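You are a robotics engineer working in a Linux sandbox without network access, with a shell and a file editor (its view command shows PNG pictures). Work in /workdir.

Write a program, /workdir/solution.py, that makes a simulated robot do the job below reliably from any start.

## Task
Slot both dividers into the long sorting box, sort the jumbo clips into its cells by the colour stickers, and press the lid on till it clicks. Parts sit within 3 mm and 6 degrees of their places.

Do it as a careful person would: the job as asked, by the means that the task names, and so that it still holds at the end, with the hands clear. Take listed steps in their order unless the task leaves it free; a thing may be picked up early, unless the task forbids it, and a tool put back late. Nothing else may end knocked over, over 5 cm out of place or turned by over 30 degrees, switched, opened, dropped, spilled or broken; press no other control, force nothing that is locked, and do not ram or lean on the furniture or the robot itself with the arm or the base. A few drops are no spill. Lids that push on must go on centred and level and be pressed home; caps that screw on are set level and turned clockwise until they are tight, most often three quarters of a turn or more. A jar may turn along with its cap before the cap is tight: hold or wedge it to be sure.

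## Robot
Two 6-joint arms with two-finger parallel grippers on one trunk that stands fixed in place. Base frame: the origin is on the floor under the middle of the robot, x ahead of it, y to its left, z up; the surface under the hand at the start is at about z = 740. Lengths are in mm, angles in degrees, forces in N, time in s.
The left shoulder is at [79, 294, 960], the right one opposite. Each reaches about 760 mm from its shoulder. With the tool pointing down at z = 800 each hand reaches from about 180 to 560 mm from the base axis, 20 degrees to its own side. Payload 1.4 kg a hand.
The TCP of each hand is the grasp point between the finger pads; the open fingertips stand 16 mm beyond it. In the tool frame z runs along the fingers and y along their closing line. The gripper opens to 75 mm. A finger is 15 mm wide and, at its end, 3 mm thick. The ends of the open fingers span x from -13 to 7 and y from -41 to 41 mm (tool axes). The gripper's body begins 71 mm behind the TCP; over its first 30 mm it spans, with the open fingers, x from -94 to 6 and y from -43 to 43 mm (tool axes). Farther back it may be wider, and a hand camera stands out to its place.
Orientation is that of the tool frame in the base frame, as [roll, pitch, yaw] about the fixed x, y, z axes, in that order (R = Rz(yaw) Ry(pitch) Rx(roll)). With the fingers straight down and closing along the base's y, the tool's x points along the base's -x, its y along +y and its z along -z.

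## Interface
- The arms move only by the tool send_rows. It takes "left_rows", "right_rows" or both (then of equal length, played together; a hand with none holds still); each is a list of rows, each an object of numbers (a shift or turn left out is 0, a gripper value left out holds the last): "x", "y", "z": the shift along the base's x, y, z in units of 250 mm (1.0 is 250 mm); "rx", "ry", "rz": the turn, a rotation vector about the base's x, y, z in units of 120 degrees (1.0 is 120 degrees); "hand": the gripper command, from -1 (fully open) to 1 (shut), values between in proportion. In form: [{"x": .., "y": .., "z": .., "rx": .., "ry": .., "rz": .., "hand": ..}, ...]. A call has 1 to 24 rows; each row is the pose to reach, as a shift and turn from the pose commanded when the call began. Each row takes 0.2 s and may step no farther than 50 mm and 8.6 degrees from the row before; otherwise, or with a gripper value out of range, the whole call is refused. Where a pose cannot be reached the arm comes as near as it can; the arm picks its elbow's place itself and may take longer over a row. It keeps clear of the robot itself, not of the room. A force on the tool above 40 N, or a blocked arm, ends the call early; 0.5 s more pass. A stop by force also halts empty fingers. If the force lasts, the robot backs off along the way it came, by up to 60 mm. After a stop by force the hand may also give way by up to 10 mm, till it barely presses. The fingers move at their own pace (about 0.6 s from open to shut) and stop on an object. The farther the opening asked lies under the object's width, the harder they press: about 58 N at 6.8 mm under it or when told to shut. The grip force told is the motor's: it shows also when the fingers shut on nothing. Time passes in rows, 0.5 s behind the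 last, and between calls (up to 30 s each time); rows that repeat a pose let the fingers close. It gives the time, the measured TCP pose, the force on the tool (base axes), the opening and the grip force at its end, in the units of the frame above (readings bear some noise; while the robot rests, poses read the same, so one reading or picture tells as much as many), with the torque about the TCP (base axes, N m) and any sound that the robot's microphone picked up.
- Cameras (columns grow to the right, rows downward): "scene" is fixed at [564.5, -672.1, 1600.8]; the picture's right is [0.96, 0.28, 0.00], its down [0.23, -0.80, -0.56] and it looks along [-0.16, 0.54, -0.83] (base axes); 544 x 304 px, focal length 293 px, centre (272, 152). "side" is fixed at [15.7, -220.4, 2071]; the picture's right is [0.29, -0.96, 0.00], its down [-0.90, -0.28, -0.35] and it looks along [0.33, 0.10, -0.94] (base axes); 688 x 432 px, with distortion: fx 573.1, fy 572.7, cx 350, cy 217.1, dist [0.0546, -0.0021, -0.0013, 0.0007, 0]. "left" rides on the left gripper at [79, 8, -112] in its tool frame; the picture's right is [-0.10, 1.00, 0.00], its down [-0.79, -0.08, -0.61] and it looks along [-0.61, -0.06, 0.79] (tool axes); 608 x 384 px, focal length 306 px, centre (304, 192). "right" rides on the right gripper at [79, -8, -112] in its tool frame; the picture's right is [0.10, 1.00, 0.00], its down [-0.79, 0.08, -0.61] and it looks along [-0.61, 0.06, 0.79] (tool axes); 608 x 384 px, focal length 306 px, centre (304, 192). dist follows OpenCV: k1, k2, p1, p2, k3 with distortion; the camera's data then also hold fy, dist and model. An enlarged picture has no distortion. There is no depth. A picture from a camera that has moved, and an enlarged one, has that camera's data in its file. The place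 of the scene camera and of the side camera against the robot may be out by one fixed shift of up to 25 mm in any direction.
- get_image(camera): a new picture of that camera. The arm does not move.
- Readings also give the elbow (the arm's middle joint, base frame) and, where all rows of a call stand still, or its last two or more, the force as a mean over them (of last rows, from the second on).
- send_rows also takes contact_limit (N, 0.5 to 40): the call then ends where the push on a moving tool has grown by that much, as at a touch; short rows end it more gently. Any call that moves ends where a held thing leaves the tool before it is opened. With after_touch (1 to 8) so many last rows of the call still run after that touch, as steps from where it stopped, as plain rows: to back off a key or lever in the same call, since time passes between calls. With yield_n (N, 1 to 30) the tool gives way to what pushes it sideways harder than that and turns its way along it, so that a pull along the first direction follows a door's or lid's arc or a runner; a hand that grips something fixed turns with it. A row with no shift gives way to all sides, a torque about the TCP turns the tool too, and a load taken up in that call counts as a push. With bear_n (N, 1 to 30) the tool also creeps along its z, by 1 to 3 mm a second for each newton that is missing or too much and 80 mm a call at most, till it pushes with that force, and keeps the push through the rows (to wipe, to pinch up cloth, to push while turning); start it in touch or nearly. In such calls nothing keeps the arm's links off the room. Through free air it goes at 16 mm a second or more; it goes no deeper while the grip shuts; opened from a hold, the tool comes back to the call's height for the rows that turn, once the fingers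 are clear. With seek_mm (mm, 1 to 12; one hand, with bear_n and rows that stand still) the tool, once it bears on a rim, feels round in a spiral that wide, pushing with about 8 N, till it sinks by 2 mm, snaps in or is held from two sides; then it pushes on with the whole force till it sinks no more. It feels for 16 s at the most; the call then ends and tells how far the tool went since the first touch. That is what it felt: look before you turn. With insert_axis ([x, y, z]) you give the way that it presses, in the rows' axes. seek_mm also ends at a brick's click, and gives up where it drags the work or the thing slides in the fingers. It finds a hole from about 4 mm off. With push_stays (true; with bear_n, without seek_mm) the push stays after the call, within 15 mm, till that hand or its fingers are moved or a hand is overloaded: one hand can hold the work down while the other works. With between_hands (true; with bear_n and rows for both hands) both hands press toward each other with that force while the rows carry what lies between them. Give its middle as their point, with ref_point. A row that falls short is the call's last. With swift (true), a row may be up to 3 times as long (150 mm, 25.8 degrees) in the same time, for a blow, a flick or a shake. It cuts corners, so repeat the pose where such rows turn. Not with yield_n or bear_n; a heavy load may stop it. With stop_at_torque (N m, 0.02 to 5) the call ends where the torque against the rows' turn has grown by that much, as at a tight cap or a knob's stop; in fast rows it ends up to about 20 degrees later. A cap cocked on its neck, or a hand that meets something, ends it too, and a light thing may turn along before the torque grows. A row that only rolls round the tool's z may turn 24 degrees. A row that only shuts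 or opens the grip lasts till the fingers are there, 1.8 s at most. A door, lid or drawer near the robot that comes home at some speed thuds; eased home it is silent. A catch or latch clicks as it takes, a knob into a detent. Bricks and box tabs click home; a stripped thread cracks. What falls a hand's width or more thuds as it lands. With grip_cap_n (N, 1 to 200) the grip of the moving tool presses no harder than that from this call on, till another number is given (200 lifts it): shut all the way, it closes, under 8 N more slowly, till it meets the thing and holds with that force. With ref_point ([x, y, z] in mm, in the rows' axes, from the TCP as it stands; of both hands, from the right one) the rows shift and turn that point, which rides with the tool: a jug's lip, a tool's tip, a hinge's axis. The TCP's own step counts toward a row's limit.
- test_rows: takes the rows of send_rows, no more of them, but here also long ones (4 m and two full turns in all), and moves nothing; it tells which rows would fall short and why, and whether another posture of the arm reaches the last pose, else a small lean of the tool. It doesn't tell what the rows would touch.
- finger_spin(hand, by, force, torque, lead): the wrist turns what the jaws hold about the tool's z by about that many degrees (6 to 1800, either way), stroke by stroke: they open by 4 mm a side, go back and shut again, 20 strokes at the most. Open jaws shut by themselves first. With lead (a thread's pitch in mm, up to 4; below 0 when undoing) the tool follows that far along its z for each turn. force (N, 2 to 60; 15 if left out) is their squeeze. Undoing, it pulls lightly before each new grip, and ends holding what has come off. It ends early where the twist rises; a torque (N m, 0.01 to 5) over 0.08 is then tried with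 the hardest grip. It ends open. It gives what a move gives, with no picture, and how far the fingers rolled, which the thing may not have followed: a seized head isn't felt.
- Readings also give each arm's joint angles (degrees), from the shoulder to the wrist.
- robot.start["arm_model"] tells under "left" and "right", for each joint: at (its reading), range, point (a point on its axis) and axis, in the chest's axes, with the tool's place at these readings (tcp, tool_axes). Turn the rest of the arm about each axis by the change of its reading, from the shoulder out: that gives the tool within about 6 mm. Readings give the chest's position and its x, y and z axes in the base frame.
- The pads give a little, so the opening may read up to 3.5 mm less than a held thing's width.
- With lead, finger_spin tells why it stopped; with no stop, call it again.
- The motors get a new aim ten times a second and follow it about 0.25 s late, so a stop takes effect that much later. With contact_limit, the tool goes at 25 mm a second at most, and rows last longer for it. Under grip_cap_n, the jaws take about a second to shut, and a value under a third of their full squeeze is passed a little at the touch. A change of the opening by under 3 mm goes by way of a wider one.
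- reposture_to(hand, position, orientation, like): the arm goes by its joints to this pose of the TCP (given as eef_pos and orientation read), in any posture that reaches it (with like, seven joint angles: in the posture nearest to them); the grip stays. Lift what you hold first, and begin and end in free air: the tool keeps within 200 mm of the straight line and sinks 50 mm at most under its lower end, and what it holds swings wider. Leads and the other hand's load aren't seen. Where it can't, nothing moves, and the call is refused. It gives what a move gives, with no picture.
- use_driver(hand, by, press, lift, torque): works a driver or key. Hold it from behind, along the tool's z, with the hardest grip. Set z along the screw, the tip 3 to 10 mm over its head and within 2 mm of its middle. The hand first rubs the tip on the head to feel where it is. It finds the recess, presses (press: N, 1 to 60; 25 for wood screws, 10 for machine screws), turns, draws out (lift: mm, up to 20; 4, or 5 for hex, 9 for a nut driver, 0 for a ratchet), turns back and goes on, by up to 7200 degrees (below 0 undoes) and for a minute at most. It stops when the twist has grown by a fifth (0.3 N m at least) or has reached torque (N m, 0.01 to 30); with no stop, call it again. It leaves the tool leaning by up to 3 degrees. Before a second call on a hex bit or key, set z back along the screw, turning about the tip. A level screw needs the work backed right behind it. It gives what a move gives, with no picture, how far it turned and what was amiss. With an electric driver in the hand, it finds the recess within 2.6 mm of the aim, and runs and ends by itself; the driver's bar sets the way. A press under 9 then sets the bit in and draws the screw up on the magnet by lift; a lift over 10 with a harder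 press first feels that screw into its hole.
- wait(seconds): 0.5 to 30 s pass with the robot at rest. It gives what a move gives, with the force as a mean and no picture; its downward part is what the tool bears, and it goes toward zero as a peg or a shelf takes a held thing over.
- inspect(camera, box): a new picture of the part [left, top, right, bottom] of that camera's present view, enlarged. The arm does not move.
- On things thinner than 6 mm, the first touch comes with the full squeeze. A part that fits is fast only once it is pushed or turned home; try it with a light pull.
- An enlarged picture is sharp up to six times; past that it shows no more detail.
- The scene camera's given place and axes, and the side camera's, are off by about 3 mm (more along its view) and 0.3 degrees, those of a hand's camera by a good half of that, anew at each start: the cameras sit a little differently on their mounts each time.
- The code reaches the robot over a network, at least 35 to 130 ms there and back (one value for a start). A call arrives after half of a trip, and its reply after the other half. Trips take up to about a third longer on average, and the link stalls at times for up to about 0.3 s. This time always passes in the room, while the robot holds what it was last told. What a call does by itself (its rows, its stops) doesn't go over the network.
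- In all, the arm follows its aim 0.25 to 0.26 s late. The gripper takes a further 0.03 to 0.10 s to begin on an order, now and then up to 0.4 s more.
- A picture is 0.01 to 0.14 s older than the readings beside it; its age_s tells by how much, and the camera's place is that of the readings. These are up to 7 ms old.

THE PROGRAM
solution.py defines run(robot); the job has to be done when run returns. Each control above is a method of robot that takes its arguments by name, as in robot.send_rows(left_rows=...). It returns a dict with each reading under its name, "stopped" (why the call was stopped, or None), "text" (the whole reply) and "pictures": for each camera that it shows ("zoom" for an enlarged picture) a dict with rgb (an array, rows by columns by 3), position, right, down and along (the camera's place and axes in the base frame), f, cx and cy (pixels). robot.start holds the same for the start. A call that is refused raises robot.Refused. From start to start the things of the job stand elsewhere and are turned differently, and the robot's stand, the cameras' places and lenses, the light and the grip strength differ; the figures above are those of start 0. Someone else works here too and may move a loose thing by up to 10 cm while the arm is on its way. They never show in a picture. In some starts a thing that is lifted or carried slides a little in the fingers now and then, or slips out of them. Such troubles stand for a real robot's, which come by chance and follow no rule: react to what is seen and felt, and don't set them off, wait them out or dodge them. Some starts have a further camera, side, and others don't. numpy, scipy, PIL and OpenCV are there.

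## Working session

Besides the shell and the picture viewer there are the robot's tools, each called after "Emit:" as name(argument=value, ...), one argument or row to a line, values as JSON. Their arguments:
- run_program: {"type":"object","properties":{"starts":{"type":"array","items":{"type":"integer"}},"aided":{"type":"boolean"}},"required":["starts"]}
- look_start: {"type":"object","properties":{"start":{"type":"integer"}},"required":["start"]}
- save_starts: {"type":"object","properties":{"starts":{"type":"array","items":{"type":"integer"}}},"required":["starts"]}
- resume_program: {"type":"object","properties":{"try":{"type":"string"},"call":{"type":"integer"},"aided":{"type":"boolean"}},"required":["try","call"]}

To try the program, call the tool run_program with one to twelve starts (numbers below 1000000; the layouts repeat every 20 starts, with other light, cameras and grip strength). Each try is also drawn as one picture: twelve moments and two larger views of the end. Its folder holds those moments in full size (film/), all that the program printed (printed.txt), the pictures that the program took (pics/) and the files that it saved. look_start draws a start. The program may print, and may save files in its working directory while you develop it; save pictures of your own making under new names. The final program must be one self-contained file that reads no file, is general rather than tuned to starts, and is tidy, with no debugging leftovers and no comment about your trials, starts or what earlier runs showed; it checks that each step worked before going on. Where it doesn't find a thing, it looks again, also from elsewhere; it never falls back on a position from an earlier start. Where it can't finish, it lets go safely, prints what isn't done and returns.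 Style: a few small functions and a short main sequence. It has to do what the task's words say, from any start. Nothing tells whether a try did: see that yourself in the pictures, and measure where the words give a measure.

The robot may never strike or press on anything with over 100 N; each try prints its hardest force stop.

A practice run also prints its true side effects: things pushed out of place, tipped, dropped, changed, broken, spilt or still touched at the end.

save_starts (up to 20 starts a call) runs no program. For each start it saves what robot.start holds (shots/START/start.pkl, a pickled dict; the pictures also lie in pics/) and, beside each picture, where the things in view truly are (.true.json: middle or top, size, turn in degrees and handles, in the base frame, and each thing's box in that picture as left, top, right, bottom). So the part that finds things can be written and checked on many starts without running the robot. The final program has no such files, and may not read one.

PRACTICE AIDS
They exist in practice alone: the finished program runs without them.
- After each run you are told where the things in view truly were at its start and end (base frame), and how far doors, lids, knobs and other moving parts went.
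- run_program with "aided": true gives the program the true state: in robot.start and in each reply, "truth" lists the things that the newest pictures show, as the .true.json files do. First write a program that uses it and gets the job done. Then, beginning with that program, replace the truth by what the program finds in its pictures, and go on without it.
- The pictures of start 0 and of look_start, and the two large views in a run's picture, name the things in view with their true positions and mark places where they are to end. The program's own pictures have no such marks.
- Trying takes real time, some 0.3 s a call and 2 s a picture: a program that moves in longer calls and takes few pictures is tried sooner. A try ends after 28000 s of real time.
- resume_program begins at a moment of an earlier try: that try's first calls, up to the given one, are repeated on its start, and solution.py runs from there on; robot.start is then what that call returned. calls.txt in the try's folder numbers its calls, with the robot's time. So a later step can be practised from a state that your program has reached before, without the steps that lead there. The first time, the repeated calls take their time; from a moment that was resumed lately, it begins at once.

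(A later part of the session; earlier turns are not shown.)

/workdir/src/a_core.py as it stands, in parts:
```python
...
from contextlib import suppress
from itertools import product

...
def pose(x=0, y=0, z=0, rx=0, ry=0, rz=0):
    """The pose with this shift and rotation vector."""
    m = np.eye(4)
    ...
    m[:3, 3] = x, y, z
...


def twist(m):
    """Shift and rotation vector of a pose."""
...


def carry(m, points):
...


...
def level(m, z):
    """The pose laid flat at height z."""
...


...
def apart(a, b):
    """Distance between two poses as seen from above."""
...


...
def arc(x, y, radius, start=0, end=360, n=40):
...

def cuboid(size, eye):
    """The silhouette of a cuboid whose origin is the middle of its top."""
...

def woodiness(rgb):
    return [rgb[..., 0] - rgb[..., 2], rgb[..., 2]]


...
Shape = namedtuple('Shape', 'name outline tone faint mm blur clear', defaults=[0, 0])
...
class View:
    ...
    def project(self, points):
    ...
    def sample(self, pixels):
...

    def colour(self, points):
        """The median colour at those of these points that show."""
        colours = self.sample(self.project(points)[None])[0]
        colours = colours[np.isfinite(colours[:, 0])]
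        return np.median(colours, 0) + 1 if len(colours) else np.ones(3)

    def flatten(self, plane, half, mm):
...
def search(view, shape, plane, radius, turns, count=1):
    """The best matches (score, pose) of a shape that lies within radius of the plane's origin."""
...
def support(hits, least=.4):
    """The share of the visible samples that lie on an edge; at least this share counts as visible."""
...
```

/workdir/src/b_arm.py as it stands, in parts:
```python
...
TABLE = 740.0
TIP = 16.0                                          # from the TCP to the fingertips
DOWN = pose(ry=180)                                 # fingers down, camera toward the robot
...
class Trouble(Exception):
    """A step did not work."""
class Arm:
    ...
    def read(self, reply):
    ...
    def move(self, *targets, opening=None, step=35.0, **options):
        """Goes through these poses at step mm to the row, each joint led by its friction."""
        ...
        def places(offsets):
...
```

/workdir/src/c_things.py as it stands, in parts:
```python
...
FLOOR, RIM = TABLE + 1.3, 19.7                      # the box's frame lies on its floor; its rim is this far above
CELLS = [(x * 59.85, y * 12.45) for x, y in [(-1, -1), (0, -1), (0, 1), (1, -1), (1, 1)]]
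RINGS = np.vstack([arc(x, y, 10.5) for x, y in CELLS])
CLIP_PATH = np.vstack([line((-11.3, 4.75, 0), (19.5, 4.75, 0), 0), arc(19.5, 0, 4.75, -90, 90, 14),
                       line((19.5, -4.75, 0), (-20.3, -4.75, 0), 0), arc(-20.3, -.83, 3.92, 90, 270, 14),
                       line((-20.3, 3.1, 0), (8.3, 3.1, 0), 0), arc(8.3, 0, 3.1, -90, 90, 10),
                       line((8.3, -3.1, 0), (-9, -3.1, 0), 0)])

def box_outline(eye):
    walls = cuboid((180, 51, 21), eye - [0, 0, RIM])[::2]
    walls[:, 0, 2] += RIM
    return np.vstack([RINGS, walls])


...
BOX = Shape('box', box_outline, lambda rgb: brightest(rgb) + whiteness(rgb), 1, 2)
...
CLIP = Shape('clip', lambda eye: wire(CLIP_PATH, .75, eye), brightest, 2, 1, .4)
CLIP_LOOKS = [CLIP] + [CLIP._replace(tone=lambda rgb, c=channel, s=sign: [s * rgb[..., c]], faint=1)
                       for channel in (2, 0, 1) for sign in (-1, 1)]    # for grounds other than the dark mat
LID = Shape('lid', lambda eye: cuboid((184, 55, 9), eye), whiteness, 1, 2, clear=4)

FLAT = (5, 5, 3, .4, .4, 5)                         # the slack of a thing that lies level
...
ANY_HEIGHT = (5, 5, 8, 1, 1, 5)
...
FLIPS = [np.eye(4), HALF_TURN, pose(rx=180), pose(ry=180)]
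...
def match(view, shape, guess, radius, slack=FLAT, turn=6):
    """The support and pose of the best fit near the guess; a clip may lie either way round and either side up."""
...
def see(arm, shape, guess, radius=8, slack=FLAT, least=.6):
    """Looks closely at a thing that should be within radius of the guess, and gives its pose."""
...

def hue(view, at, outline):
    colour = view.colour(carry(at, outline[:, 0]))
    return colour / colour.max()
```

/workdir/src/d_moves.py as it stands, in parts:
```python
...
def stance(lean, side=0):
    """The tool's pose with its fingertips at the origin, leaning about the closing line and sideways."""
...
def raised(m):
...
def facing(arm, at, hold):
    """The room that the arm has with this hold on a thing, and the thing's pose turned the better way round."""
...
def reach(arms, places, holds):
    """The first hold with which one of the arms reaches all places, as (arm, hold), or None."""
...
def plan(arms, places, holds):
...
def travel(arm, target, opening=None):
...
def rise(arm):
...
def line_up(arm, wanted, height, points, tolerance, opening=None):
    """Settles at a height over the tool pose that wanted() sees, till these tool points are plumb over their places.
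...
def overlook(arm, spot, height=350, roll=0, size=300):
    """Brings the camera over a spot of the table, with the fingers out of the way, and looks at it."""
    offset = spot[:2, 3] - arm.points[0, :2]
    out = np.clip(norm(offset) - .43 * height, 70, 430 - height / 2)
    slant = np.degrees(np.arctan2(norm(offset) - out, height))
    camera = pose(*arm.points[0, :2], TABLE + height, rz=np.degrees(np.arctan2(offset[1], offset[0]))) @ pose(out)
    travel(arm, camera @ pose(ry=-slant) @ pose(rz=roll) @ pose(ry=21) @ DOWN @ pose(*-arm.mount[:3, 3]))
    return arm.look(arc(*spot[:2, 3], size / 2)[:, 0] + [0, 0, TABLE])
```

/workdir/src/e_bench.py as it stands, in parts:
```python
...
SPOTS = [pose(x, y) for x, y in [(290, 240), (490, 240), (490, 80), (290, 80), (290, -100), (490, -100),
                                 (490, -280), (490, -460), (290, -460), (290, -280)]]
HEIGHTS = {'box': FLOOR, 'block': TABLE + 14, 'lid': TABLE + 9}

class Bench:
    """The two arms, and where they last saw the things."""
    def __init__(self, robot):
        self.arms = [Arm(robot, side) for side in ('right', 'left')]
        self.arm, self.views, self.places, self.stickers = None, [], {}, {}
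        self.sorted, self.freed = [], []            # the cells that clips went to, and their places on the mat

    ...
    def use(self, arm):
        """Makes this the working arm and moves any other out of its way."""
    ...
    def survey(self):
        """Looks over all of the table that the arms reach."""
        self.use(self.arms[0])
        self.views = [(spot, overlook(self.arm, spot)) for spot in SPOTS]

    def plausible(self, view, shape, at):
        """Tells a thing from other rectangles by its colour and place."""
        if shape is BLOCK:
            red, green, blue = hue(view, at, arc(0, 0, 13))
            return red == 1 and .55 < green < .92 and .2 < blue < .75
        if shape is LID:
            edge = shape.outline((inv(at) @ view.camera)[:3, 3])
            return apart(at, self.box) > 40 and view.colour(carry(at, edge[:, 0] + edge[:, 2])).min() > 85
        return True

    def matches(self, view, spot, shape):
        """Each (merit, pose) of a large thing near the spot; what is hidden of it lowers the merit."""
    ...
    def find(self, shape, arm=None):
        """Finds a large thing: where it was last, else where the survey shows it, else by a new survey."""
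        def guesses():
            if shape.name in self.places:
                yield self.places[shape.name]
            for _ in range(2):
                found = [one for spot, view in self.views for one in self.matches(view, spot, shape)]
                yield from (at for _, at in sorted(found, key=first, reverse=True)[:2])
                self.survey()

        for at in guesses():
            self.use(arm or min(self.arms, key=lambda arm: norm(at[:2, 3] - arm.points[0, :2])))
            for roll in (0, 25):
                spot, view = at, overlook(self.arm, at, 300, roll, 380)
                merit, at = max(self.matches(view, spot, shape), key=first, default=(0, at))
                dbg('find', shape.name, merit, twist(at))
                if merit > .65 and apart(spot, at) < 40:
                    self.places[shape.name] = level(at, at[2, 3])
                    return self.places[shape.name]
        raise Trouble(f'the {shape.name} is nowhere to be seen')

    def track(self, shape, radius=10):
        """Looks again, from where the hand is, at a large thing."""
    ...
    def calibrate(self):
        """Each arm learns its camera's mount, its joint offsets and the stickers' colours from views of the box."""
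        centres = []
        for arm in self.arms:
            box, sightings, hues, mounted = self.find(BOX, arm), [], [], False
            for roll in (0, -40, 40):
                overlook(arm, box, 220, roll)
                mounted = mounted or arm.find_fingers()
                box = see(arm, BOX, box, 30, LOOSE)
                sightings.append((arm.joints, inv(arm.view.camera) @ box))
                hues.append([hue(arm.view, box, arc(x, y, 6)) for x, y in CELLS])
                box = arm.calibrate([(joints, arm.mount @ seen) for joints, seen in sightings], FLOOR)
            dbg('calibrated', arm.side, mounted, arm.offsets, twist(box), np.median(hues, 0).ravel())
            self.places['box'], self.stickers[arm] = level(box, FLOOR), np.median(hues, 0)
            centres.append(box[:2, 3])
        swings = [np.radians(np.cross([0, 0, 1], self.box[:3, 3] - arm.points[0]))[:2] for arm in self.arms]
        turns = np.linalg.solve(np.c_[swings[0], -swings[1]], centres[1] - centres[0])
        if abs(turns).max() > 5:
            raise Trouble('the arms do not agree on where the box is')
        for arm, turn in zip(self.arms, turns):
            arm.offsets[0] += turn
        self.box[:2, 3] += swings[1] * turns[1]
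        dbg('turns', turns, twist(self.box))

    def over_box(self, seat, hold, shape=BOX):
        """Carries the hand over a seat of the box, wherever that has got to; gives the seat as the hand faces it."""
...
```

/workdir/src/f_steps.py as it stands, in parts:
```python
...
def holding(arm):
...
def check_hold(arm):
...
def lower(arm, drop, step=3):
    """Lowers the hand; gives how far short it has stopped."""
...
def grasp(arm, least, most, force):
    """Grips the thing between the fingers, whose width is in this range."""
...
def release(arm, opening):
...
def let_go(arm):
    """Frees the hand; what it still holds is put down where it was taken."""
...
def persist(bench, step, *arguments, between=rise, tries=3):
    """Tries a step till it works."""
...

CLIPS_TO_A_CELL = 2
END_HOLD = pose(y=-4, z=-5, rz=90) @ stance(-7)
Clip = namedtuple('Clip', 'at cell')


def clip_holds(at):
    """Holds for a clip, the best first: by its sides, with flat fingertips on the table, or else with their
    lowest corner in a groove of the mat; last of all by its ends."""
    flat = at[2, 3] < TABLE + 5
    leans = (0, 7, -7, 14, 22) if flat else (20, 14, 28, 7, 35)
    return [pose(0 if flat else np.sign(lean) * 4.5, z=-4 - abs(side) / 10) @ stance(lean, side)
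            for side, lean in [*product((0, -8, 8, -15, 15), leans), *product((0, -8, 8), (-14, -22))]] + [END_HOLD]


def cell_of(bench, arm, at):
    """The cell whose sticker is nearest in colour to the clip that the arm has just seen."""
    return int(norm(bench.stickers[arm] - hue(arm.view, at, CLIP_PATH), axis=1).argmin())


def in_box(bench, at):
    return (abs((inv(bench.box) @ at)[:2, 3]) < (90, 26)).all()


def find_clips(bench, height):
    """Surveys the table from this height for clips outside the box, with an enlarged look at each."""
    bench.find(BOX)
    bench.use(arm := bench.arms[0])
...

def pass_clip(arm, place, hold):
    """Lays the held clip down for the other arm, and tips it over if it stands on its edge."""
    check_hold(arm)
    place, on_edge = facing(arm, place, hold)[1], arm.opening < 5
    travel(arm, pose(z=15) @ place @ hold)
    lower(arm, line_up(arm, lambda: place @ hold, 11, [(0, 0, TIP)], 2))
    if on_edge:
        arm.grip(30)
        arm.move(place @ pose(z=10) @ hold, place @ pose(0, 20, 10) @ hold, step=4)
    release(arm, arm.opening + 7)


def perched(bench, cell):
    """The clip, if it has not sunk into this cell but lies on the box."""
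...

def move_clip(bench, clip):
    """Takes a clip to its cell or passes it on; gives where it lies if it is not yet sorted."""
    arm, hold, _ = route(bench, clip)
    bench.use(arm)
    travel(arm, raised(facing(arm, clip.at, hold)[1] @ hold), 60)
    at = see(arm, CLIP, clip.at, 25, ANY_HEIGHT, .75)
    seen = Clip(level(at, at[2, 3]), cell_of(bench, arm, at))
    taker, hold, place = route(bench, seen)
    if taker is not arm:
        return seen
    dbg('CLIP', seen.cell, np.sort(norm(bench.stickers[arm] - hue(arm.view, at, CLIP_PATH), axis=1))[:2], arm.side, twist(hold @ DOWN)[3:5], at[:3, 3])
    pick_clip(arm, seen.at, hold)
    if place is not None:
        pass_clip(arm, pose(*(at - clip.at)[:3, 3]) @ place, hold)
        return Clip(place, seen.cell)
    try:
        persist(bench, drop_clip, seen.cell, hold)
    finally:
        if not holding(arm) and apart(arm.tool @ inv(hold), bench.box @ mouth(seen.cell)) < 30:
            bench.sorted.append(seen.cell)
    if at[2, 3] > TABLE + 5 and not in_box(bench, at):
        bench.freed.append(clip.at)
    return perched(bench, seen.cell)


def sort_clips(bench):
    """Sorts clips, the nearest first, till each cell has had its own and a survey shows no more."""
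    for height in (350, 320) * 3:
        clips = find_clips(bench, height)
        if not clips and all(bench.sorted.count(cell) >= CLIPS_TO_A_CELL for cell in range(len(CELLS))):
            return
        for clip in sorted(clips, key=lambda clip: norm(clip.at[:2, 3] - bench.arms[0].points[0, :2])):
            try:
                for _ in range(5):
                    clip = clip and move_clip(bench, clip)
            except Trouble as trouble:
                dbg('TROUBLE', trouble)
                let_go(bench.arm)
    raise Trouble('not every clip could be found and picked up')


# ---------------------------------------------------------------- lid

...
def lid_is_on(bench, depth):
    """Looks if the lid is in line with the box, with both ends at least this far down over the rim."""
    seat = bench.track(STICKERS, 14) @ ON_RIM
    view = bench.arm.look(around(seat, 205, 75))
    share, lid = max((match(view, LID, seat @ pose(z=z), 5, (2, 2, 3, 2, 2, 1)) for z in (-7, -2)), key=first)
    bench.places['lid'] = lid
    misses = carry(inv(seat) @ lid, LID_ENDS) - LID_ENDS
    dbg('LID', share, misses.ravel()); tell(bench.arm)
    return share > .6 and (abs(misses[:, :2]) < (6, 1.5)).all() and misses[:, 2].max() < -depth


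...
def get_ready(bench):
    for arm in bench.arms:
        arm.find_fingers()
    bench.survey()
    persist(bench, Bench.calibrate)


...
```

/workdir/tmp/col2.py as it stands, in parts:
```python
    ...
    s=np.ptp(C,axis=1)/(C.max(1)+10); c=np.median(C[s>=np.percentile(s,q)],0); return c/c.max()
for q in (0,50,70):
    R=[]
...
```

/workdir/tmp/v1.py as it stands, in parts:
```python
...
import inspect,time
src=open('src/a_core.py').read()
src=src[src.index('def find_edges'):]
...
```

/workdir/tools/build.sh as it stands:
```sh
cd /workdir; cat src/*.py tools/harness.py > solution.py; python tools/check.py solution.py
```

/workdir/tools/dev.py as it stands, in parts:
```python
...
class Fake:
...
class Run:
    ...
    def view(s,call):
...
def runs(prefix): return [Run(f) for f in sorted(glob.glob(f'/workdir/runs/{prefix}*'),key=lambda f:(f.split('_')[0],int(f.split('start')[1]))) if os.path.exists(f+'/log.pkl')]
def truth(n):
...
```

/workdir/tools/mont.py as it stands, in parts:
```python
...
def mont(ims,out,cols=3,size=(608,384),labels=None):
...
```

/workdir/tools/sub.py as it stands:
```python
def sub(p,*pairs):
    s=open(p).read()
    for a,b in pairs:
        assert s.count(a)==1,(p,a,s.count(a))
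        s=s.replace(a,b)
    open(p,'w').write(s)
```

```bash
cd /workdir && cat > tmp/q.py <<'E'
exec(open('/workdir/tools/dev.py').read())
r=Run('018_start135')
cs=[c for c in sorted(r.num) if r.views[c][0][2,3]>1030 and r.view(c).f<700]
print(cs)
ims=[];L=[]
for c in cs[10:]:
    v=r.view(c); p=v.project(np.array([[542,78,750.]]))[0]
    if (p>0).all() and (p<(608,384)).all():
        im=np.nan_to_num(v.rgb,nan=128).astype(np.uint8)[:,:,::-1].copy(); cv2.circle(im,tuple(p.astype(int).tolist()),35,(255,0,255),1); ims.append(im); L.append(f'{c} f{v.f:.0f}')
mont(ims[:6],'tmp/a.png',3,labels=L)
E
rm -f tmp/a.png; python tmp/q.py; grep -n hint runs/018_start135/dbg.txt | head -14
```

```text
[12, 14, 16, 18, 20, 22, 24, 26, 41, 55, 103, 139, 157, 159, 161, 163, 165, 167, 169, 435, 444, 446, 448, 450, 453, 455, 457, 481, 490, 492, 494, 496, 499, 501, 503, 527, 536, 538, 540, 542, 545, 547, 549, 573, 582, 584, 586, 588, 591, 593, 595, 623, 632, 634, 636, 638, 641, 643, 645]
90:[146] hint 0.98 2 [453.4   68.43]
92:[147] hint 0.97 2 [548.24 -12.44]
94:[148] hint 0.96 3 [406.7   68.27]
96:[149] hint 0.95 1 [540.65  68.71]
98:[150] hint 0.94 3 [501.14 -15.65]
100:[151] hint 0.94 4 [496.26  68.2 ]
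102:[152] hint 0.92 1 [458.07 -17.38]
104:[153] hint 0.92 4 [591.79 -12.97]
106:[154] hint 0.87 0 [590.21  72.74]
108:[155] hint 0.87 0 [413.78 -16.88]
282:[442] hint 0.93 1 [541.37  69.69]
291:[488] hint 0.94 1 [541.55  69.11]
300:[534] hint 0.96 1 [541.69  70.5 ]
309:[580] hint 0.95 1 [544.19  70.29]
```

View /workdir/tmp/a.png

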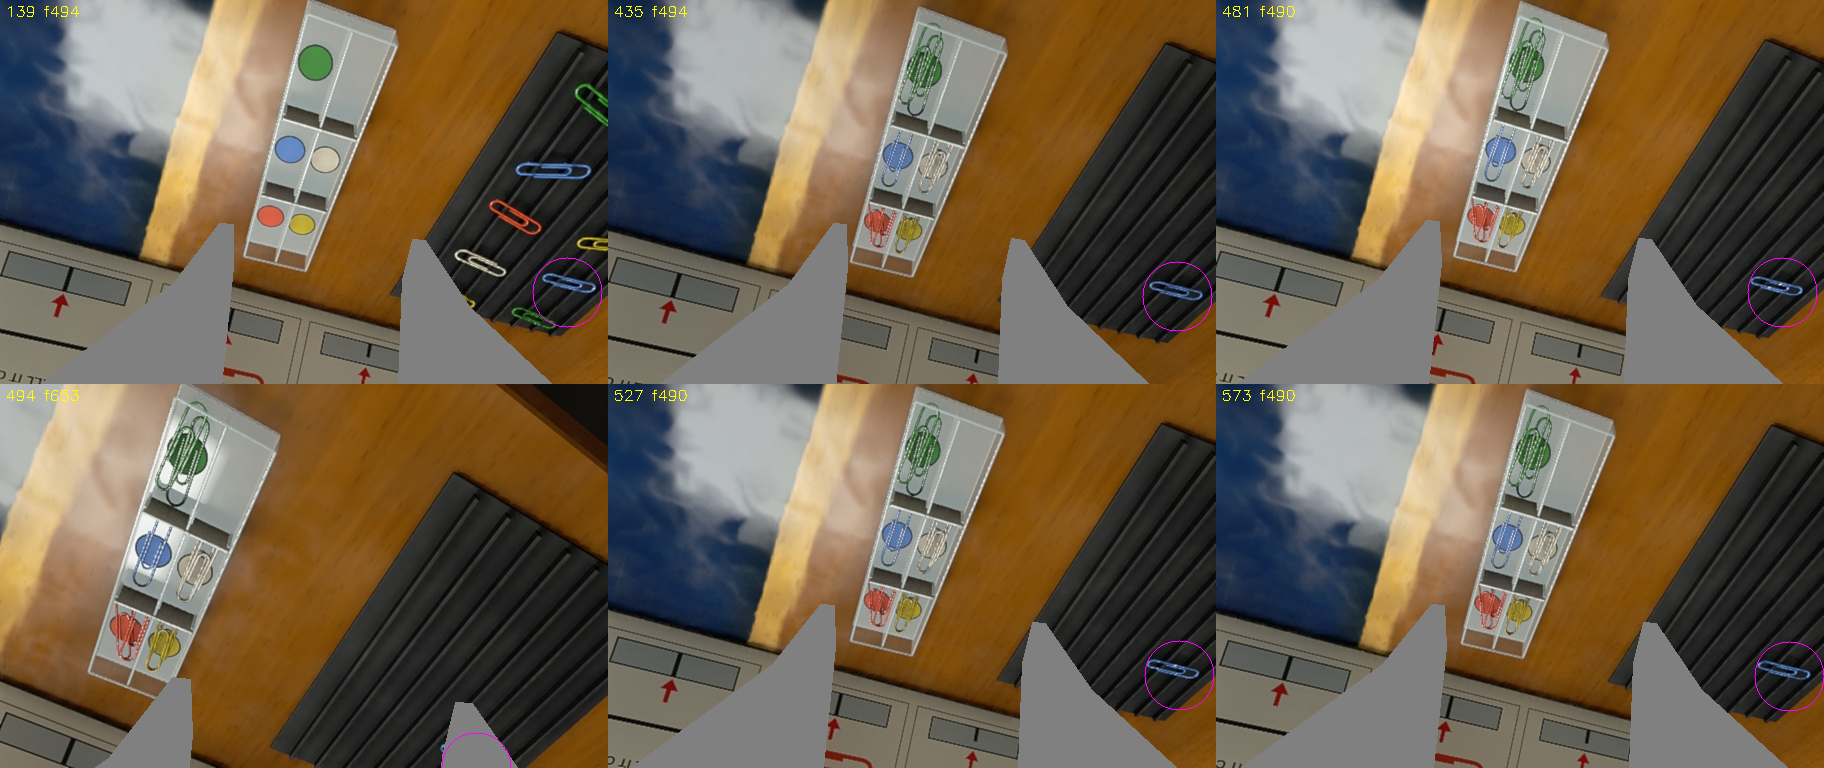

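```bash
cd /workdir && sed -n 280,300p runs/018_start135/dbg.txt | cut -c1-150; grep -n TROUBLE runs/018_start135/dbg.txt | cut -c1-120
```

```text
[435] find box 0.80 [ 507.29 -172.98  742.94    0.17    0.56    3.43]
[442] see clip 1.00 [-1.31  1.63  1.14 -0.01 -0.43  1.69] 749.14
[442] hint 0.93 1 [541.37  69.69]
[451] see clip 0.48 [-0.73 -4.83  6.87  0.39  0.02  2.82] 754.87
[459] see clip 1.00 [5.67 0.76 3.4  0.08 0.44 3.06] 753.40
[464] see clip 0.98 [-4.16  4.29 -1.54 -0.1   0.54  1.3 ] 751.86
[469] see clip 1.00 [ 3.07 -5.07  1.83 -0.01  0.07 -1.44] 753.69
[474] see clip 1.00 [-3.45  5.2  -1.77 -0.07  0.73  1.46] 751.91
[479] see clip 1.00 [ 3.6  -4.33  1.27  0.    0.43 -1.38] 753.18
[481] find box 0.80 [ 508.01 -175.9   742.2     0.05    0.56    3.09]
[488] see clip 1.00 [-0.89  0.45  1.25 -0.02 -0.15  4.25] 749.25
[488] hint 0.94 1 [541.55  69.11]
[497] see clip 0.47 [ 1.64  0.41 -4.36 -0.16  0.03  3.27] 743.64
[505] see clip 1.00 [6.02 0.32 3.47 0.05 0.12 0.54] 753.47
[510] see clip 1.00 [-3.49  3.86 -1.04 -0.05  0.65  1.18] 752.42
[515] see clip 1.00 [ 1.8  -5.07  1.14 -0.03  0.09 -1.34] 753.56
[520] see clip 1.00 [-2.59  5.9  -1.75 -0.29  0.72  1.39] 751.81
[525] see clip 1.00 [ 3.08 -5.4   1.53  0.16  0.22 -1.3 ] 753.34
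[527] find box 0.80 [ 508.05 -176.26  742.59    0.09    0.63    3.06]
[534] see clip 1.00 [ 0.5   1.31  3.11  0.1  -0.41  1.66] 751.11
[534] hint 0.96 1 [541.69  70.5 ]
```

```bash
cd /workdir && cat tmp/col.py
```

```text
exec(open('/workdir/tools/dev.py').read())
import re
F=[]
for r in runs('015')+runs('018'):
    d=open(f'/workdir/runs/{r.name}/dbg.txt').read()
    st={m[1]:np.array(m[2].split(),float).reshape(5,3) for m in re.finditer(r'calibrated (\w+).*\[(.*?)\]\n',d)}
    for l in d.split('\n'):
        if ' CLIP ' in l or ('hint' in l and r.name>'018'):
            c=int(re.match(r'\[(\d+)',l)[1]); v=r.view(c); b=max((f for f in r.fits if f[0]==c and f[1]=='clip'),key=lambda f:support(f[3].astype(float)))
            P=np.vstack([CLIP_PATH[:,0]+k*np.cross(CLIP_PATH[:,1],[0,0,1]) for k in (-.4,0,.4)])
            C=v.sample(v.project(carry(b[4],P))[None])[0]; F.append((r.name[-3:],c,'hint' in l,st[r.log[c][1]['camera']],C[np.isfinite(C[:,0])]+1))
pickle.dump(F,open('tmp/col.pkl','wb')); print(len(F),np.median([f[3] for f in F],0).ravel(),np.std([f[3] for f in F],0).ravel())
```

```bash
cd /workdir && sed -e "s/P=np.vstack.*/P=np.array([(x,s*y,0) for x in range(-8,9) for y in (2.8,3.1,3.4,4.45,4.75,5.05) for s in (-1,1)])/" -e 's/col.pkl/colb.pkl/' tmp/col.py > tmp/colb.py && python tmp/colb.py && sed 's/col.pkl/colb.pkl/; s/for q in (0,50,70)/for q in (70,)/' tmp/col2.py > tmp/col2b.py && python tmp/col2b.py
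```

```text
295 [0.54 1.   0.47 0.53 0.71 1.   1.   0.95 0.86 1.   0.44 0.32 1.   0.89 0.26] [0.06 0.   0.05 0.06 0.04 0.   0.   0.02 0.04 0.   0.03 0.05 0.   0.02 0.07]
70 [71 56 54 61 53]
   0 margin [0.14 0.18 0.18 0.19] sat [0.41 0.45 0.63 0.7  0.76] survey margin 0.35
   1 margin [0.2  0.33 0.37 0.38] sat [0.41 0.5  0.58 0.64 0.69] survey margin 0.41
   2 margin [0.01 0.03 0.31 0.32] sat [0.01 0.01 0.03 0.12 0.23] survey margin 0.32
   3 margin [0.19 0.29 0.29 0.29] sat [0.46 0.65 0.77 0.8  0.83] survey margin 0.29
   4 margin [0.05 0.06 0.14 0.15] sat [0.27 0.48 0.83 0.92 0.97] survey margin 0.14
WB 0 [71 56 54 61 53] [[2.0, 0.41499460438324404, 0.46376040940821156], [2.0, 0.17762444445415881, 0.25340653255863016], [2.0, 0.4059085565891946, 0.48829795163032846], [2.0, 0.0865014371961306, 0.3289427688310447], [2.0, 0.2300212062939982, 0.47862604036223805]]
WB 1 [73 56 52 61 53] [[4.0, 0.43507519900907166, 0.5951775178781017], [2.0, 0.44042604769840976, 0.6251332148144687], [0.0, 0.38445367998162944, 0.6123907070451065], [0.0, 0.3674235246485215, 0.6185849162104653], [2.0, 0.28580880798512814, 0.7762830448634725]]
```

```bash
cd /workdir && cat > tmp/p1.py <<'E'
exec(open('tools/sub.py').read())
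sub('src/a_core.py',
('''    def colour(self, points):
        """The median colour at those of these points that show."""
        colours = self.sample(self.project(points)[None])[0]
        colours = colours[np.isfinite(colours[:, 0])]
        return np.median(colours, 0) + 1 if len(colours) else np.ones(3)
''','''    def colours(self, at, points):
        """The colours at those of a thing's points that show."""
        colours = self.sample(self.project(carry(at, points))[None])[0]
        colours = colours[np.isfinite(colours[:, 0])]
        return colours + 1 if len(colours) else np.ones((1, 3))

    def colour(self, at, points):
        return np.median(self.colours(at, points), 0)
'''),
('''def woodiness(rgb):''','''def paleness(rgb):
    return [rgb.min(-1) / 2, -2 * np.ptp(rgb, axis=-1)]


def woodiness(rgb):'''))
sub('src/c_things.py',
('''

def box_outline''','''CLIP_FACE = np.vstack([CLIP_PATH[:, 0] + np.cross(CLIP_PATH[:, 1], (0, 0, side)) for side in (-.4, 0, .4)])


def box_outline'''),
('''LID = Shape('lid', lambda eye: cuboid((184, 55, 9), eye), whiteness, 1, 2, clear=4)
''','''MAT = Shape('mat', lambda eye: cuboid((230, 180, 3), eye), lambda rgb: [-rgb.max(-1)], 1, 2)
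LID = Shape('lid', lambda eye: cuboid((184, 55, 9), eye), paleness, 1, 2)
LID_ON_BOX = LID._replace(tone=whiteness, clear=4)
'''),
('''

def hue(view, at, outline):
    colour = view.colour(carry(at, outline[:, 0]))
    return colour / colour.max()
''','''

def disc(x, y, radius):
    return arc(x, y, radius)[:, 0]


def tint(colour, white):
    """What is left of a colour without its grey; all clear tints are brought to full strength."""
    colour = colour / white
    colour = (colour - colour.min()) / colour.max()
    return colour / max(colour.max(), .4)
'''))
sub('src/d_moves.py',('arc(*spot[:2, 3], size / 2)[:, 0] + [0, 0, TABLE]','disc(*spot[:2, 3], size / 2) + [0, 0, TABLE]'))
sub('src/e_bench.py',
("""'lid': TABLE + 9}""","""'mat': TABLE + 3, 'lid': TABLE + 9}"""),
('''            red, green, blue = hue(view, at, arc(0, 0, 13))
            return red == 1 and .55 < green < .92 and .2 < blue < .75
''','''            red, green, blue = view.colour(at, disc(0, 0, 13))
            return .55 < green / red < .92 and .2 < blue / red < .75
'''),
('view.colour(carry(at, edge[:, 0] + edge[:, 2]))','view.colour(at, edge[:, 0] + edge[:, 2])'),
('hues.append([hue(arm.view, box, arc(x, y, 6)) for x, y in CELLS])','colours.append([arm.view.colour(box, disc(x, y, 6)) for x, y in CELLS])'),
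('box, sightings, hues, mounted','box, sightings, colours, mounted'),
('twist(box), np.median(hues, 0).ravel())','twist(box), np.median(colours, 0).ravel())'),
('level(box, FLOOR), np.median(hues, 0)','level(box, FLOOR), np.median(colours, 0)'))
sub('src/f_steps.py',
('''    """The cell whose sticker is nearest in colour to the clip that the arm has just seen."""
    return int(norm(bench.stickers[arm] - hue(arm.view, at, CLIP_PATH), axis=1).argmin())
''','''    """The cell whose sticker is nearest in tint to the clip that the arm has just seen, glints and shade apart."""
    ground, stickers = arm.view.colour(at, disc(0, 0, 1)), bench.stickers[arm]
    colours = max((arm.view.colours(at @ flip, CLIP_FACE) for flip in FLIPS), key=lambda c: abs(c - ground).sum())
    colours = colours[colours.max(1) >= np.percentile(colours.max(1), 15)]
    purity = np.ptp(colours, axis=1) / (colours.max(1) + 10)
    own = tint(np.median(colours[purity >= np.percentile(purity, 70)], 0), stickers[WHITE])
    dbg('tint', np.sort([norm(tint(sticker, stickers[WHITE]) - own) for sticker in stickers])[:2])
    return int(np.argmin([norm(tint(sticker, stickers[WHITE]) - own) for sticker in stickers]))
'''))
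sub('src/c_things.py',('RINGS = np','WHITE = 2                                           # the cell whose sticker serves as the measure of white\nRINGS = np'))
E
python tmp/p1.py; cat > tmp/col3.py <<'E'
exec(open('/workdir/tools/dev.py').read())
import re,types
M=[]
def dbg(*a): M.append([*a[1]])
for r in runs('015')+runs('018'):
    d=open(f'/workdir/runs/{r.name}/dbg.txt').read()
    st={m[1]:np.array(m[2].split(),float).reshape(5,3) for m in re.finditer(r'calibrated (\w+).*\[(.*?)\]\n',d)}
    for l in d.split('\n'):
        if ' CLIP ' in l or ('hint' in l and r.name>'018'):
            c=int(re.match(r'\[(\d+)',l)[1]); v=r.view(c); b=max((f for f in r.fits if f[0]==c and f[1]=='clip'),key=lambda f:support(f[3].astype(float)))
            class A: view=v
            k=cell_of(types.SimpleNamespace(stickers={A:st[r.log[c][1]['camera']]}),A,b[4]@FLIPS[c%4]); M[-1]+=[k,'hint' in l]
M=np.array(M); print(np.bincount(M[:,2].astype(int)),M[np.argsort(M[:,1]-M[:,0])[:6]])
E
python tmp/col3.py
```

```text
[73 56 52 61 53] [[0.28 0.78 2.   0.  ]
 [0.2  0.74 0.   0.  ]
 [0.08 0.64 3.   0.  ]
 [0.23 0.81 2.   0.  ]
 [0.07 0.65 4.   1.  ]
 [0.1  0.69 3.   0.  ]]
```

```bash
cd /workdir && cat > tmp/q.py <<'E'
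exec(open('/workdir/tools/dev.py').read())
import re
for r in runs(sys.argv[1]):
    n=int(r.name.split('start')[1]); T=truth(n); t=[t for t in T if 'lid' in t['name']][0]; L=pose(*t['centre'][:2],749,rz=t['yaw'])
    b=Bench(Fake(n%20)); t=[t for t in T if 'sorting box' in t['name']][0]; b.places['box']=pose(*t['centre'][:2],FLOOR,rz=t['yaw'])
    d=open(f'/workdir/runs/{r.name}/dbg.txt').read()
    cs=[c for c in sorted(r.num) if c>100 and r.views[c][0][2,3]>1048 and r.log[c-1][0]=='send_rows'][-10:]
    F=[(m,apart(at,L),at[:2,3]) for c,s in zip(cs,SPOTS) for m,at in b.matches(r.view(c),s,LID)]
    close=[max(b.matches(r.view(int(c)),L,LID),key=first,default=(0,L)) for c in re.findall(r'\[(\d+)\] find lid',d)]
    print(r.name,'true %.2f'%max([f[0] for f in F if f[1]<60]+[0]),'false %.2f %d %s'%max([f for f in F if f[1]>=60]+[(0,0,0)],key=first),'close',['%.2f/%d'%(m,apart(at,L)) for m,at in close])
E
python tmp/q.py 018 & python tmp/q.py 015; wait
```

```text
015_start100 true 0.93 false 0.58 329 [ 486.   -126.12] close []
015_start101 true 0.88 false 0.44 266 [ 319.95 -309.66] close []
015_start102 true 0.99 false 0.56 288 [ 222.08 -198.97] close []
015_start103 true 0.93 false 0.56 268 [ 593.22 -213.38] close []
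015_start104 true 0.75 false 0.43 282 [ 326.96 -329.38] close ['1.00/5', '0.94/77', '1.00/79', '0.96/75', '1.00/78']
015_start105 true 0.71 false 0.31 189 [ 337.27 -349.39] close []
015_start106 true 0.68 false 0.50 193 [ 384.05 -399.98] close []
015_start108 true 0.61 false 0.39 338 [ 605.68 -162.39] close []
018_start120 true 0.84 false 0.32 139 [ 385.63 -352.71] close ['0.49/50', '0.60/7', '0.75/4', '0.74/4', '0.87/10', '0.82/9', '0.46/7', '0.39/122', '0.89/10', '0.84/8', '0.76/3', '0.66/6', '0.90/10', '0.80/8', '0.48/7', '0.41/123', '0.92/10', '0.82/8', '0.75/3', '0.74/4', '0.84/9', '0.80/8', '0.46/7', '0.40/123', '0.90/10']
018_start122 true 1.00 false 0.58 386 [301.93 -97.43] close []
018_start123 true 0.83 false 0.44 533 [570.78 128.64] close []
018_start124 true 0.68 false 0.50 283 [ 326.39 -327.93] close ['0.96/6']
018_start126 true 0.80 false 0.46 196 [ 381.25 -373.7 ] close []
018_start135 true 0.74 false 0.48 242 [ 364.73 -300.06] close []
018_start136 true 0.68 false 0.44 225 [ 327.72 -279.5 ] close []
018_start137 true 0.78 false 0.46 285 [ 573.25 -209.43] close ['0.93/9']
```

```bash
cd /workdir && cat > tmp/p2.py <<'E'
exec(open('tools/sub.py').read())
import re
sub('src/a_core.py',('from itertools import product','from itertools import cycle, product'))
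sub('src/e_bench.py',
('''        self.sorted, self.freed = [], []  ''','''        self.vantages = cycle([(350, 0), (350, 0), (330, 25), (330, -25)])     # the surveys' heights and rolls
        self.sorted, self.freed = [], []  '''),
('''        """Looks over all of the table that the arms reach."""
        self.use(self.arms[0])
        self.views = [(spot, overlook(self.arm, spot)) for spot in SPOTS]
''','''        """Looks over all of the table that the arms reach; yields each spot and its view while the arm is there."""
        self.use(self.arms[0])
        self.views, vantage = [], next(self.vantages)
        for spot in SPOTS:
            self.views.append((spot, overlook(self.arm, spot, *vantage)))
            yield self.views[-1]
'''),
('''            for _ in range(2):
                found = [one for spot, view in self.views for one in self.matches(view, spot, shape)]
                yield from (at for _, at in sorted(found, key=first, reverse=True)[:2])
                self.survey()
''','''            for views in (self.views, self.survey(), self.survey()):
                found = [one for spot, view in views for one in self.matches(view, spot, shape)]
                yield from (at for _, at in sorted(found, key=first, reverse=True)[:2])
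'''),
('merit > .65','merit > .62'))
s=open('src/f_steps.py').read()
a=s.index('CLIPS_TO_A_CELL = 2'); b=s.index('def cell_of'); c=s.index('def in_box'); d=s.index('# ---------------------------------------------------------------- lid')
s=s[:a]+'''CLIPS_TO_A_CELL = 2
MAT_HOLDS = [pose(z=2) @ stance(lean) for lean in (0, 10, 20)]
MAT_SHIFT = 37
Clip = namedtuple('Clip', 'at cell')
Route = namedtuple('Route', 'arm hold drop place')  # the holds for taking and letting go; where it is passed on, if so


def on_table(at):
    return at[2, 3] < TABLE + 5


def within(at, thing, length, width):
    return (abs((inv(thing) @ at)[:2, 3]) < (length / 2, width / 2)).all()


def mouth(cell):
    """Where a clip is let go, in the box's frame: with the fingertips about level with the rim."""
    return pose(*CELLS[cell], RIM + 5)


def clip_hold(at, lean, side=0):
    """A hold by a clip's sides; on the mat the fingers' lowest corner goes into the groove under its middle."""
    return pose(0 if on_table(at) else 4.5, z=-4 - abs(side) / 10) @ stance(lean, side)


'''+s[b:c]+'''def find_clips(bench):
    """Surveys the table for clips outside the box, with an enlarged look at each."""
    bench.find(BOX)
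    clips = []
    for spot, view in bench.survey():
        plane, tried = level(spot, TABLE + 8), []
        hints = [hint for look in CLIP_LOOKS for hint in search(view, look, plane, 130, range(0, 360, 5), 12)]
        for score, at in sorted(hints, key=first, reverse=True):
            known = any(apart(at, other) < 25 for other in tried + [clip.at for clip in clips])
            if score > .58 and len(tried) < 4 and not known and not within(at, bench.box, 180, 52):
                try:
                    at = see(bench.arm, CLIP, at, 12, ANY_HEIGHT, .75)
                    clips.append(Clip(level(at, TABLE + 10), cell_of(bench, bench.arm, at)))
                    dbg('hint', score, clips[-1].cell, at[:2, 3])
                except Trouble:
                    tried.append(at)
    return sorted(clips, key=lambda clip: norm(clip.at[:2, 3] - bench.arm.points[0, :2]))


def route(bench, clip):
    """The best way for a clip to its cell, else to a freed place on the mat that is nearer, else None."""
    arms = sorted(bench.arms, key=lambda arm: arm is not bench.arm)
    leans = (0, 7, -7, 14, 22, 30) if on_table(clip.at) else (20, 14, 28, 7, 35)
    for place in [None] + sorted(bench.freed, key=lambda at: apart(at, pose(350))):
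        goal, sides = (bench.box @ mouth(clip.cell), (0, -8, 8)) if place is None else (place, (0, -8, 8, -15, 15))
        for side, lean, arm in product(sides, leans, arms):
            hold = clip_hold(clip.at, lean, side)
            drop = clip_hold(clip.at, min(lean, 28)) if place is None else hold
            if reach([arm], [clip.at], [hold]) and reach([arm], [goal], [drop]):
                return Route(arm, hold, drop, place)
    return None


def draw_mat(bench, clips):
    """Draws the mat a little way by its middle ribs, so that these clips come within reach; gives their new places."""
    bench.places['mat'] = pose(*np.mean(bench.freed, 0)[:3, 3])
    mat = bench.find(MAT)
    if not all(within(clip.at, mat, 230, 180) for clip in clips):
        raise Trouble('a clip lies out of reach')
    arm, hold = plan(bench.arms, [mat], MAT_HOLDS)
    mat = facing(arm, bench.find(MAT, arm), hold)[1]
    mat = level(see(arm, MAT, level(mat, HEIGHTS['mat']), 8, (5, 5, 1, .4, .4, 5)), HEIGHTS['mat'])
    shift = pose(*mat[:2, 0] * -np.sign((inv(mat) @ clips[0].at)[0, 3]) * MAT_SHIFT)
    travel(arm, pose(z=20) @ mat @ hold, 38)
    lower(arm, line_up(arm, lambda: mat @ hold, 12, [(0, 0, TIP)], 1.5))
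    grasp(arm, 20, 26, 20)
    arm.move(shift @ arm.tool, step=3)
    release(arm, 33)
    bench.freed = [shift @ place for place in bench.freed]
    return [Clip(shift @ at, cell) for at, cell in clips]


def pick_clip(arm, at, hold):
    """Picks a clip up; one that rolls onto its edge between the fingers is held by its faces."""
    def wanted():
        nonlocal at
        at = see(arm, CLIP, level(at, at[2, 3]), 7, FLAT, .68)
        return at @ hold

    at = facing(arm, at, hold)[1]
    travel(arm, pose(z=22) @ at @ hold, 30.5)
    short = lower(arm, line_up(arm, wanted, 12, [(0, 0, TIP)], 1.5, 18.5))
    dbg('short', short)
    grasp(arm, .3, 12.5, 15)
    rise(arm)


def drop_clip(bench, cell, hold, drop):
    """Lets the held clip go in the mouth of its cell."""
    check_hold(arm := bench.arm)
    seat = bench.over_box(mouth(cell), drop)
    with suppress(Trouble):
        held = inv(arm.tool) @ see(arm, CLIP, arm.tool @ inv(hold), 7, (4, .4, 1, 4, 6, 1), .8)
        seat = seat @ pose(-(drop @ held)[0, 3])
    lower(arm, line_up(arm, lambda: bench.track(BOX) @ seat @ drop, 6, [(0, 0, TIP)], 1.5))
    check_hold(arm)
    release(arm, max(15, arm.opening + 5))


'''+s[s.index('def pass_clip'):s.index('def move_clip')]+'''def move_clip(bench, clip):
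    """Takes a clip to its cell or passes it on; gives where it lies if it is not yet sorted."""
    if not (way := route(bench, clip)):
        raise Trouble('a clip lies out of reach')
    arm, hold, drop, place = way
    bench.use(arm)
    travel(arm, raised(facing(arm, clip.at, hold)[1] @ hold), 60)
    at = see(arm, CLIP, clip.at, 25, ANY_HEIGHT, .68)
    seen = Clip(level(at, at[2, 3]), cell_of(bench, arm, at))
    dbg('CLIP', seen.cell, clip.cell, arm.side, twist(hold @ DOWN)[3:5], at[:3, 3])
    if seen.cell != clip.cell or on_table(at) != on_table(clip.at):
        return seen
    pick_clip(arm, seen.at, hold)
    if place is not None:
        pass_clip(arm, pose(*(at - clip.at)[:3, 3]) @ place, hold)
        return Clip(place, seen.cell)
    try:
        persist(bench, drop_clip, seen.cell, hold, drop)
    finally:
        if not holding(arm) and apart(arm.tool @ inv(drop), bench.box @ mouth(seen.cell)) < 30:
            bench.sorted.append(seen.cell)
    if not on_table(at) and not within(at, bench.box, 180, 52):
        bench.freed.append(clip.at)
    return perched(bench, seen.cell)


def sort_clips(bench):
    """Sorts clips, the nearest first, till each cell has had its own and a survey shows no more."""
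    for _ in range(7):
        clips = find_clips(bench)
        if not clips and all(bench.sorted.count(cell) >= CLIPS_TO_A_CELL for cell in range(len(CELLS))):
            return
        if clips and bench.freed and 'mat' not in bench.places and not any(route(bench, clip) for clip in clips):
            clips = persist(bench, draw_mat, clips, between=let_go)
        for clip in clips:
            try:
                for _ in range(5):
                    clip = clip and move_clip(bench, clip)
            except Trouble as trouble:
                dbg('TROUBLE', trouble)
                let_go(bench.arm)
    raise Trouble('not every clip could be found and picked up')


'''+s[d:]
open('src/f_steps.py','w').write(s)
sub('src/f_steps.py',('match(view, LID, seat','match(view, LID_ON_BOX, seat'),('''    bench.survey()
    persist(bench, Bench''','''    persist(bench, Bench'''))
E
python tmp/p2.py && sh tools/build.sh; grep -n "see clip" runs/018_start122/dbg.txt | awk '$4<0.8' | head -20; grep -n -B3 -A1 "TROUBLE" runs/018_start122/dbg.txt | head -50 | cut -c1-130
```

```text
unused ['_sys']
81:[131] see clip 0.36 [-0.33 -7.11 -3.87  0.24  0.46 -5.1 ] 744.13
84:[137] see clip 0.39 [-5.59 -0.14 -3.1  -0.04 -0.06  0.31] 744.90
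104:[169] see clip 0.68 [7.48 6.98 0.31 1.24 1.75 1.52] 798.33
136:[215] see clip 0.63 [-2.21 -0.3  -0.44 -0.47 -0.61 -0.05] 798.70
142:[226] see clip 0.69 [ 4.5  -1.66  1.77 -0.22  0.27  0.04] 751.77
154:[241] see clip 0.70 [-4.03  0.17  0.21 -0.46  1.51 -2.46] 797.21
176:[278] see clip 0.69 [-2.03 -0.37 -0.19  0.87 -3.5  -0.27] 794.83
184:[291] see clip 0.20 [13.16 21.57 -0.06 -0.02  0.05  3.24] 749.94
214:[331] see clip 0.76 [-4.73  0.33 -0.43  0.49  3.02 -1.3 ] 801.38
223:[350] see clip 0.19 [-0.44 -2.58 -2.88  0.2   0.08  1.41] 745.12
228:[368] see clip 0.59 [-3.34  0.45 -1.1   0.25 -0.18 -0.3 ] 748.90
232:[373] see clip 0.16 [-6.75  8.03  0.69  0.   -0.02  5.69] 751.53
242:[406] see clip 0.59 [-10.72  13.09  -0.14  -0.1    0.34   4.45] 747.86
247:[424] see clip 0.62 [-3.66  0.66 -1.52  0.18 -0.13 -0.22] 748.48
251:[429] see clip 0.05 [-5.11  8.89  0.33  0.   -0.01 -4.26] 751.87
261:[462] see clip 0.19 [-0.25  2.2  -3.18  0.01  0.04 -0.88] 744.82
267:[481] see clip 0.32 [-16.3    6.32   2.22   0.04  -0.05   6.07] 752.22
279:[515] see clip 0.54 [-10.89  13.21   0.32  -0.07   0.29   4.31] 748.32
285:[535] see clip 0.03 [-7.13  8.76  0.36  0.    0.   -6.45] 751.96
297:[569] see clip 0.20 [ 0.1   3.65 -4.55 -0.05  0.01 -0.64] 743.45
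92-[143] hint 0.93 1 [235.19  34.86]
93-[144] see clip 0.96 [ 0.75  0.   -2.68 -0.12 -0.65  4.04] 745.32
94-[144] hint 0.91 0 [189.25  38.7 ]
95:[156] TROUBLE out of reach
96-[159] see clip 1.00 [ 0.06  2.92 -0.59 -0.32 -0.46  0.06] 749.41
--
140-[223] see box 0.88 [ 0.36 -1.15 -0.25  0.21 -0.37 -0.11] 741.05
141-[224] perched 0.46 21.11
142-[226] see clip 0.69 [ 4.5  -1.66  1.77 -0.22  0.27  0.04] 751.77
143:[226] TROUBLE the clip is not where it was
144-[229] see clip 1.00 [ 2.88 -2.72 -0.22  0.13  0.45 -0.09] 749.78
--
182-[288] see box 0.90 [ 0.86 -0.76 -0.2   0.2  -0.16 -0.16] 741.10
183-[289] perched 0.48 22.35
184-[291] see clip 0.20 [13.16 21.57 -0.06 -0.02  0.05  3.24] 749.94
185:[291] TROUBLE the clip is not where it was
186-[294] see clip 1.00 [-2.96  1.69 -0.4  -0.07 -0.54 -0.43] 749.60
--
226-[354] see clip 0.95 [ 0.47  0.37 -2.07 -0.16 -0.34 -0.6 ] 745.93
227-[354] hint 0.77 0 [189.76  39.55]
228-[368] see clip 0.59 [-3.34  0.45 -1.1   0.25 -0.18 -0.3 ] 748.90
229:[368] TROUBLE the clip is not where it was
230-[371] see clip 0.97 [ 5.53 -2.14  0.84 -0.31  0.23  0.41] 750.84
231-[371] CLIP 3 [0.07 0.51] right [-5.5  5.5] [187.84 119.32 750.84]
232-[373] see clip 0.16 [-6.75  8.03  0.69  0.   -0.02  5.69] 751.53
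233:[373] TROUBLE the clip is not where it was
234-[376] see clip 1.00 [ 3.49 -3.56  1.36  0.08  0.59  0.27] 751.36
--
245-[410] see clip 0.98 [ 0.63 -0.04 -3.92 -0.05 -0.44  4.12] 744.08
246-[410] hint 0.85 0 [190.26  39.58]
247-[424] see clip 0.62 [-3.66  0.66 -1.52  0.18 -0.13 -0.22] 748.48
248:[424] TROUBLE the clip is not where it was
249-[427] see clip 0.83 [ 5.31 -1.66  1.54  0.09  0.07  0.2 ] 751.54
250-[427] CLIP 3 [0.04 0.46] right [-5.5  5.5] [188.94 119.41 751.54]
251-[429] see clip 0.05 [-5.11  8.89  0.33  0.   -0.01 -4.26] 751.87
252:[429] TROUBLE the clip is not where it was
253-[432] see clip 1.00 [ 5.02 -4.11  1.05  0.22  0.89  0.16] 751.05
--
263-[465] hint 0.96 3 [190.27 124.22]
264-[466] see clip 1.00 [ 0.42 -0.22 -2.75 -0.08 -0.33  4.21] 745.25
265-[466] hint 0.78 0 [189.35  39.32]
266:[478] TROUBLE out of reach
267-[481] see clip 0.32 [-16.3    6.32   2.22   0.04  -0.05   6.07] 752.22
268:[481] TROUBLE the clip is not where it was
269-[484] see clip 1.00 [ 4.6  -4.14  1.09  0.23  0.77  0.26] 751.09
--
279-[515] see clip 0.54 [-10.89  13.21   0.32  -0.07   0.29   4.31] 748.32
280-[518] see clip 1.00 [-0.04 -0.48 -0.64 -0.21 -0.8   4.26] 747.36
281-[518] hint 0.94 0 [189.44  38.8 ]
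282:[530] TROUBLE out of reach
```

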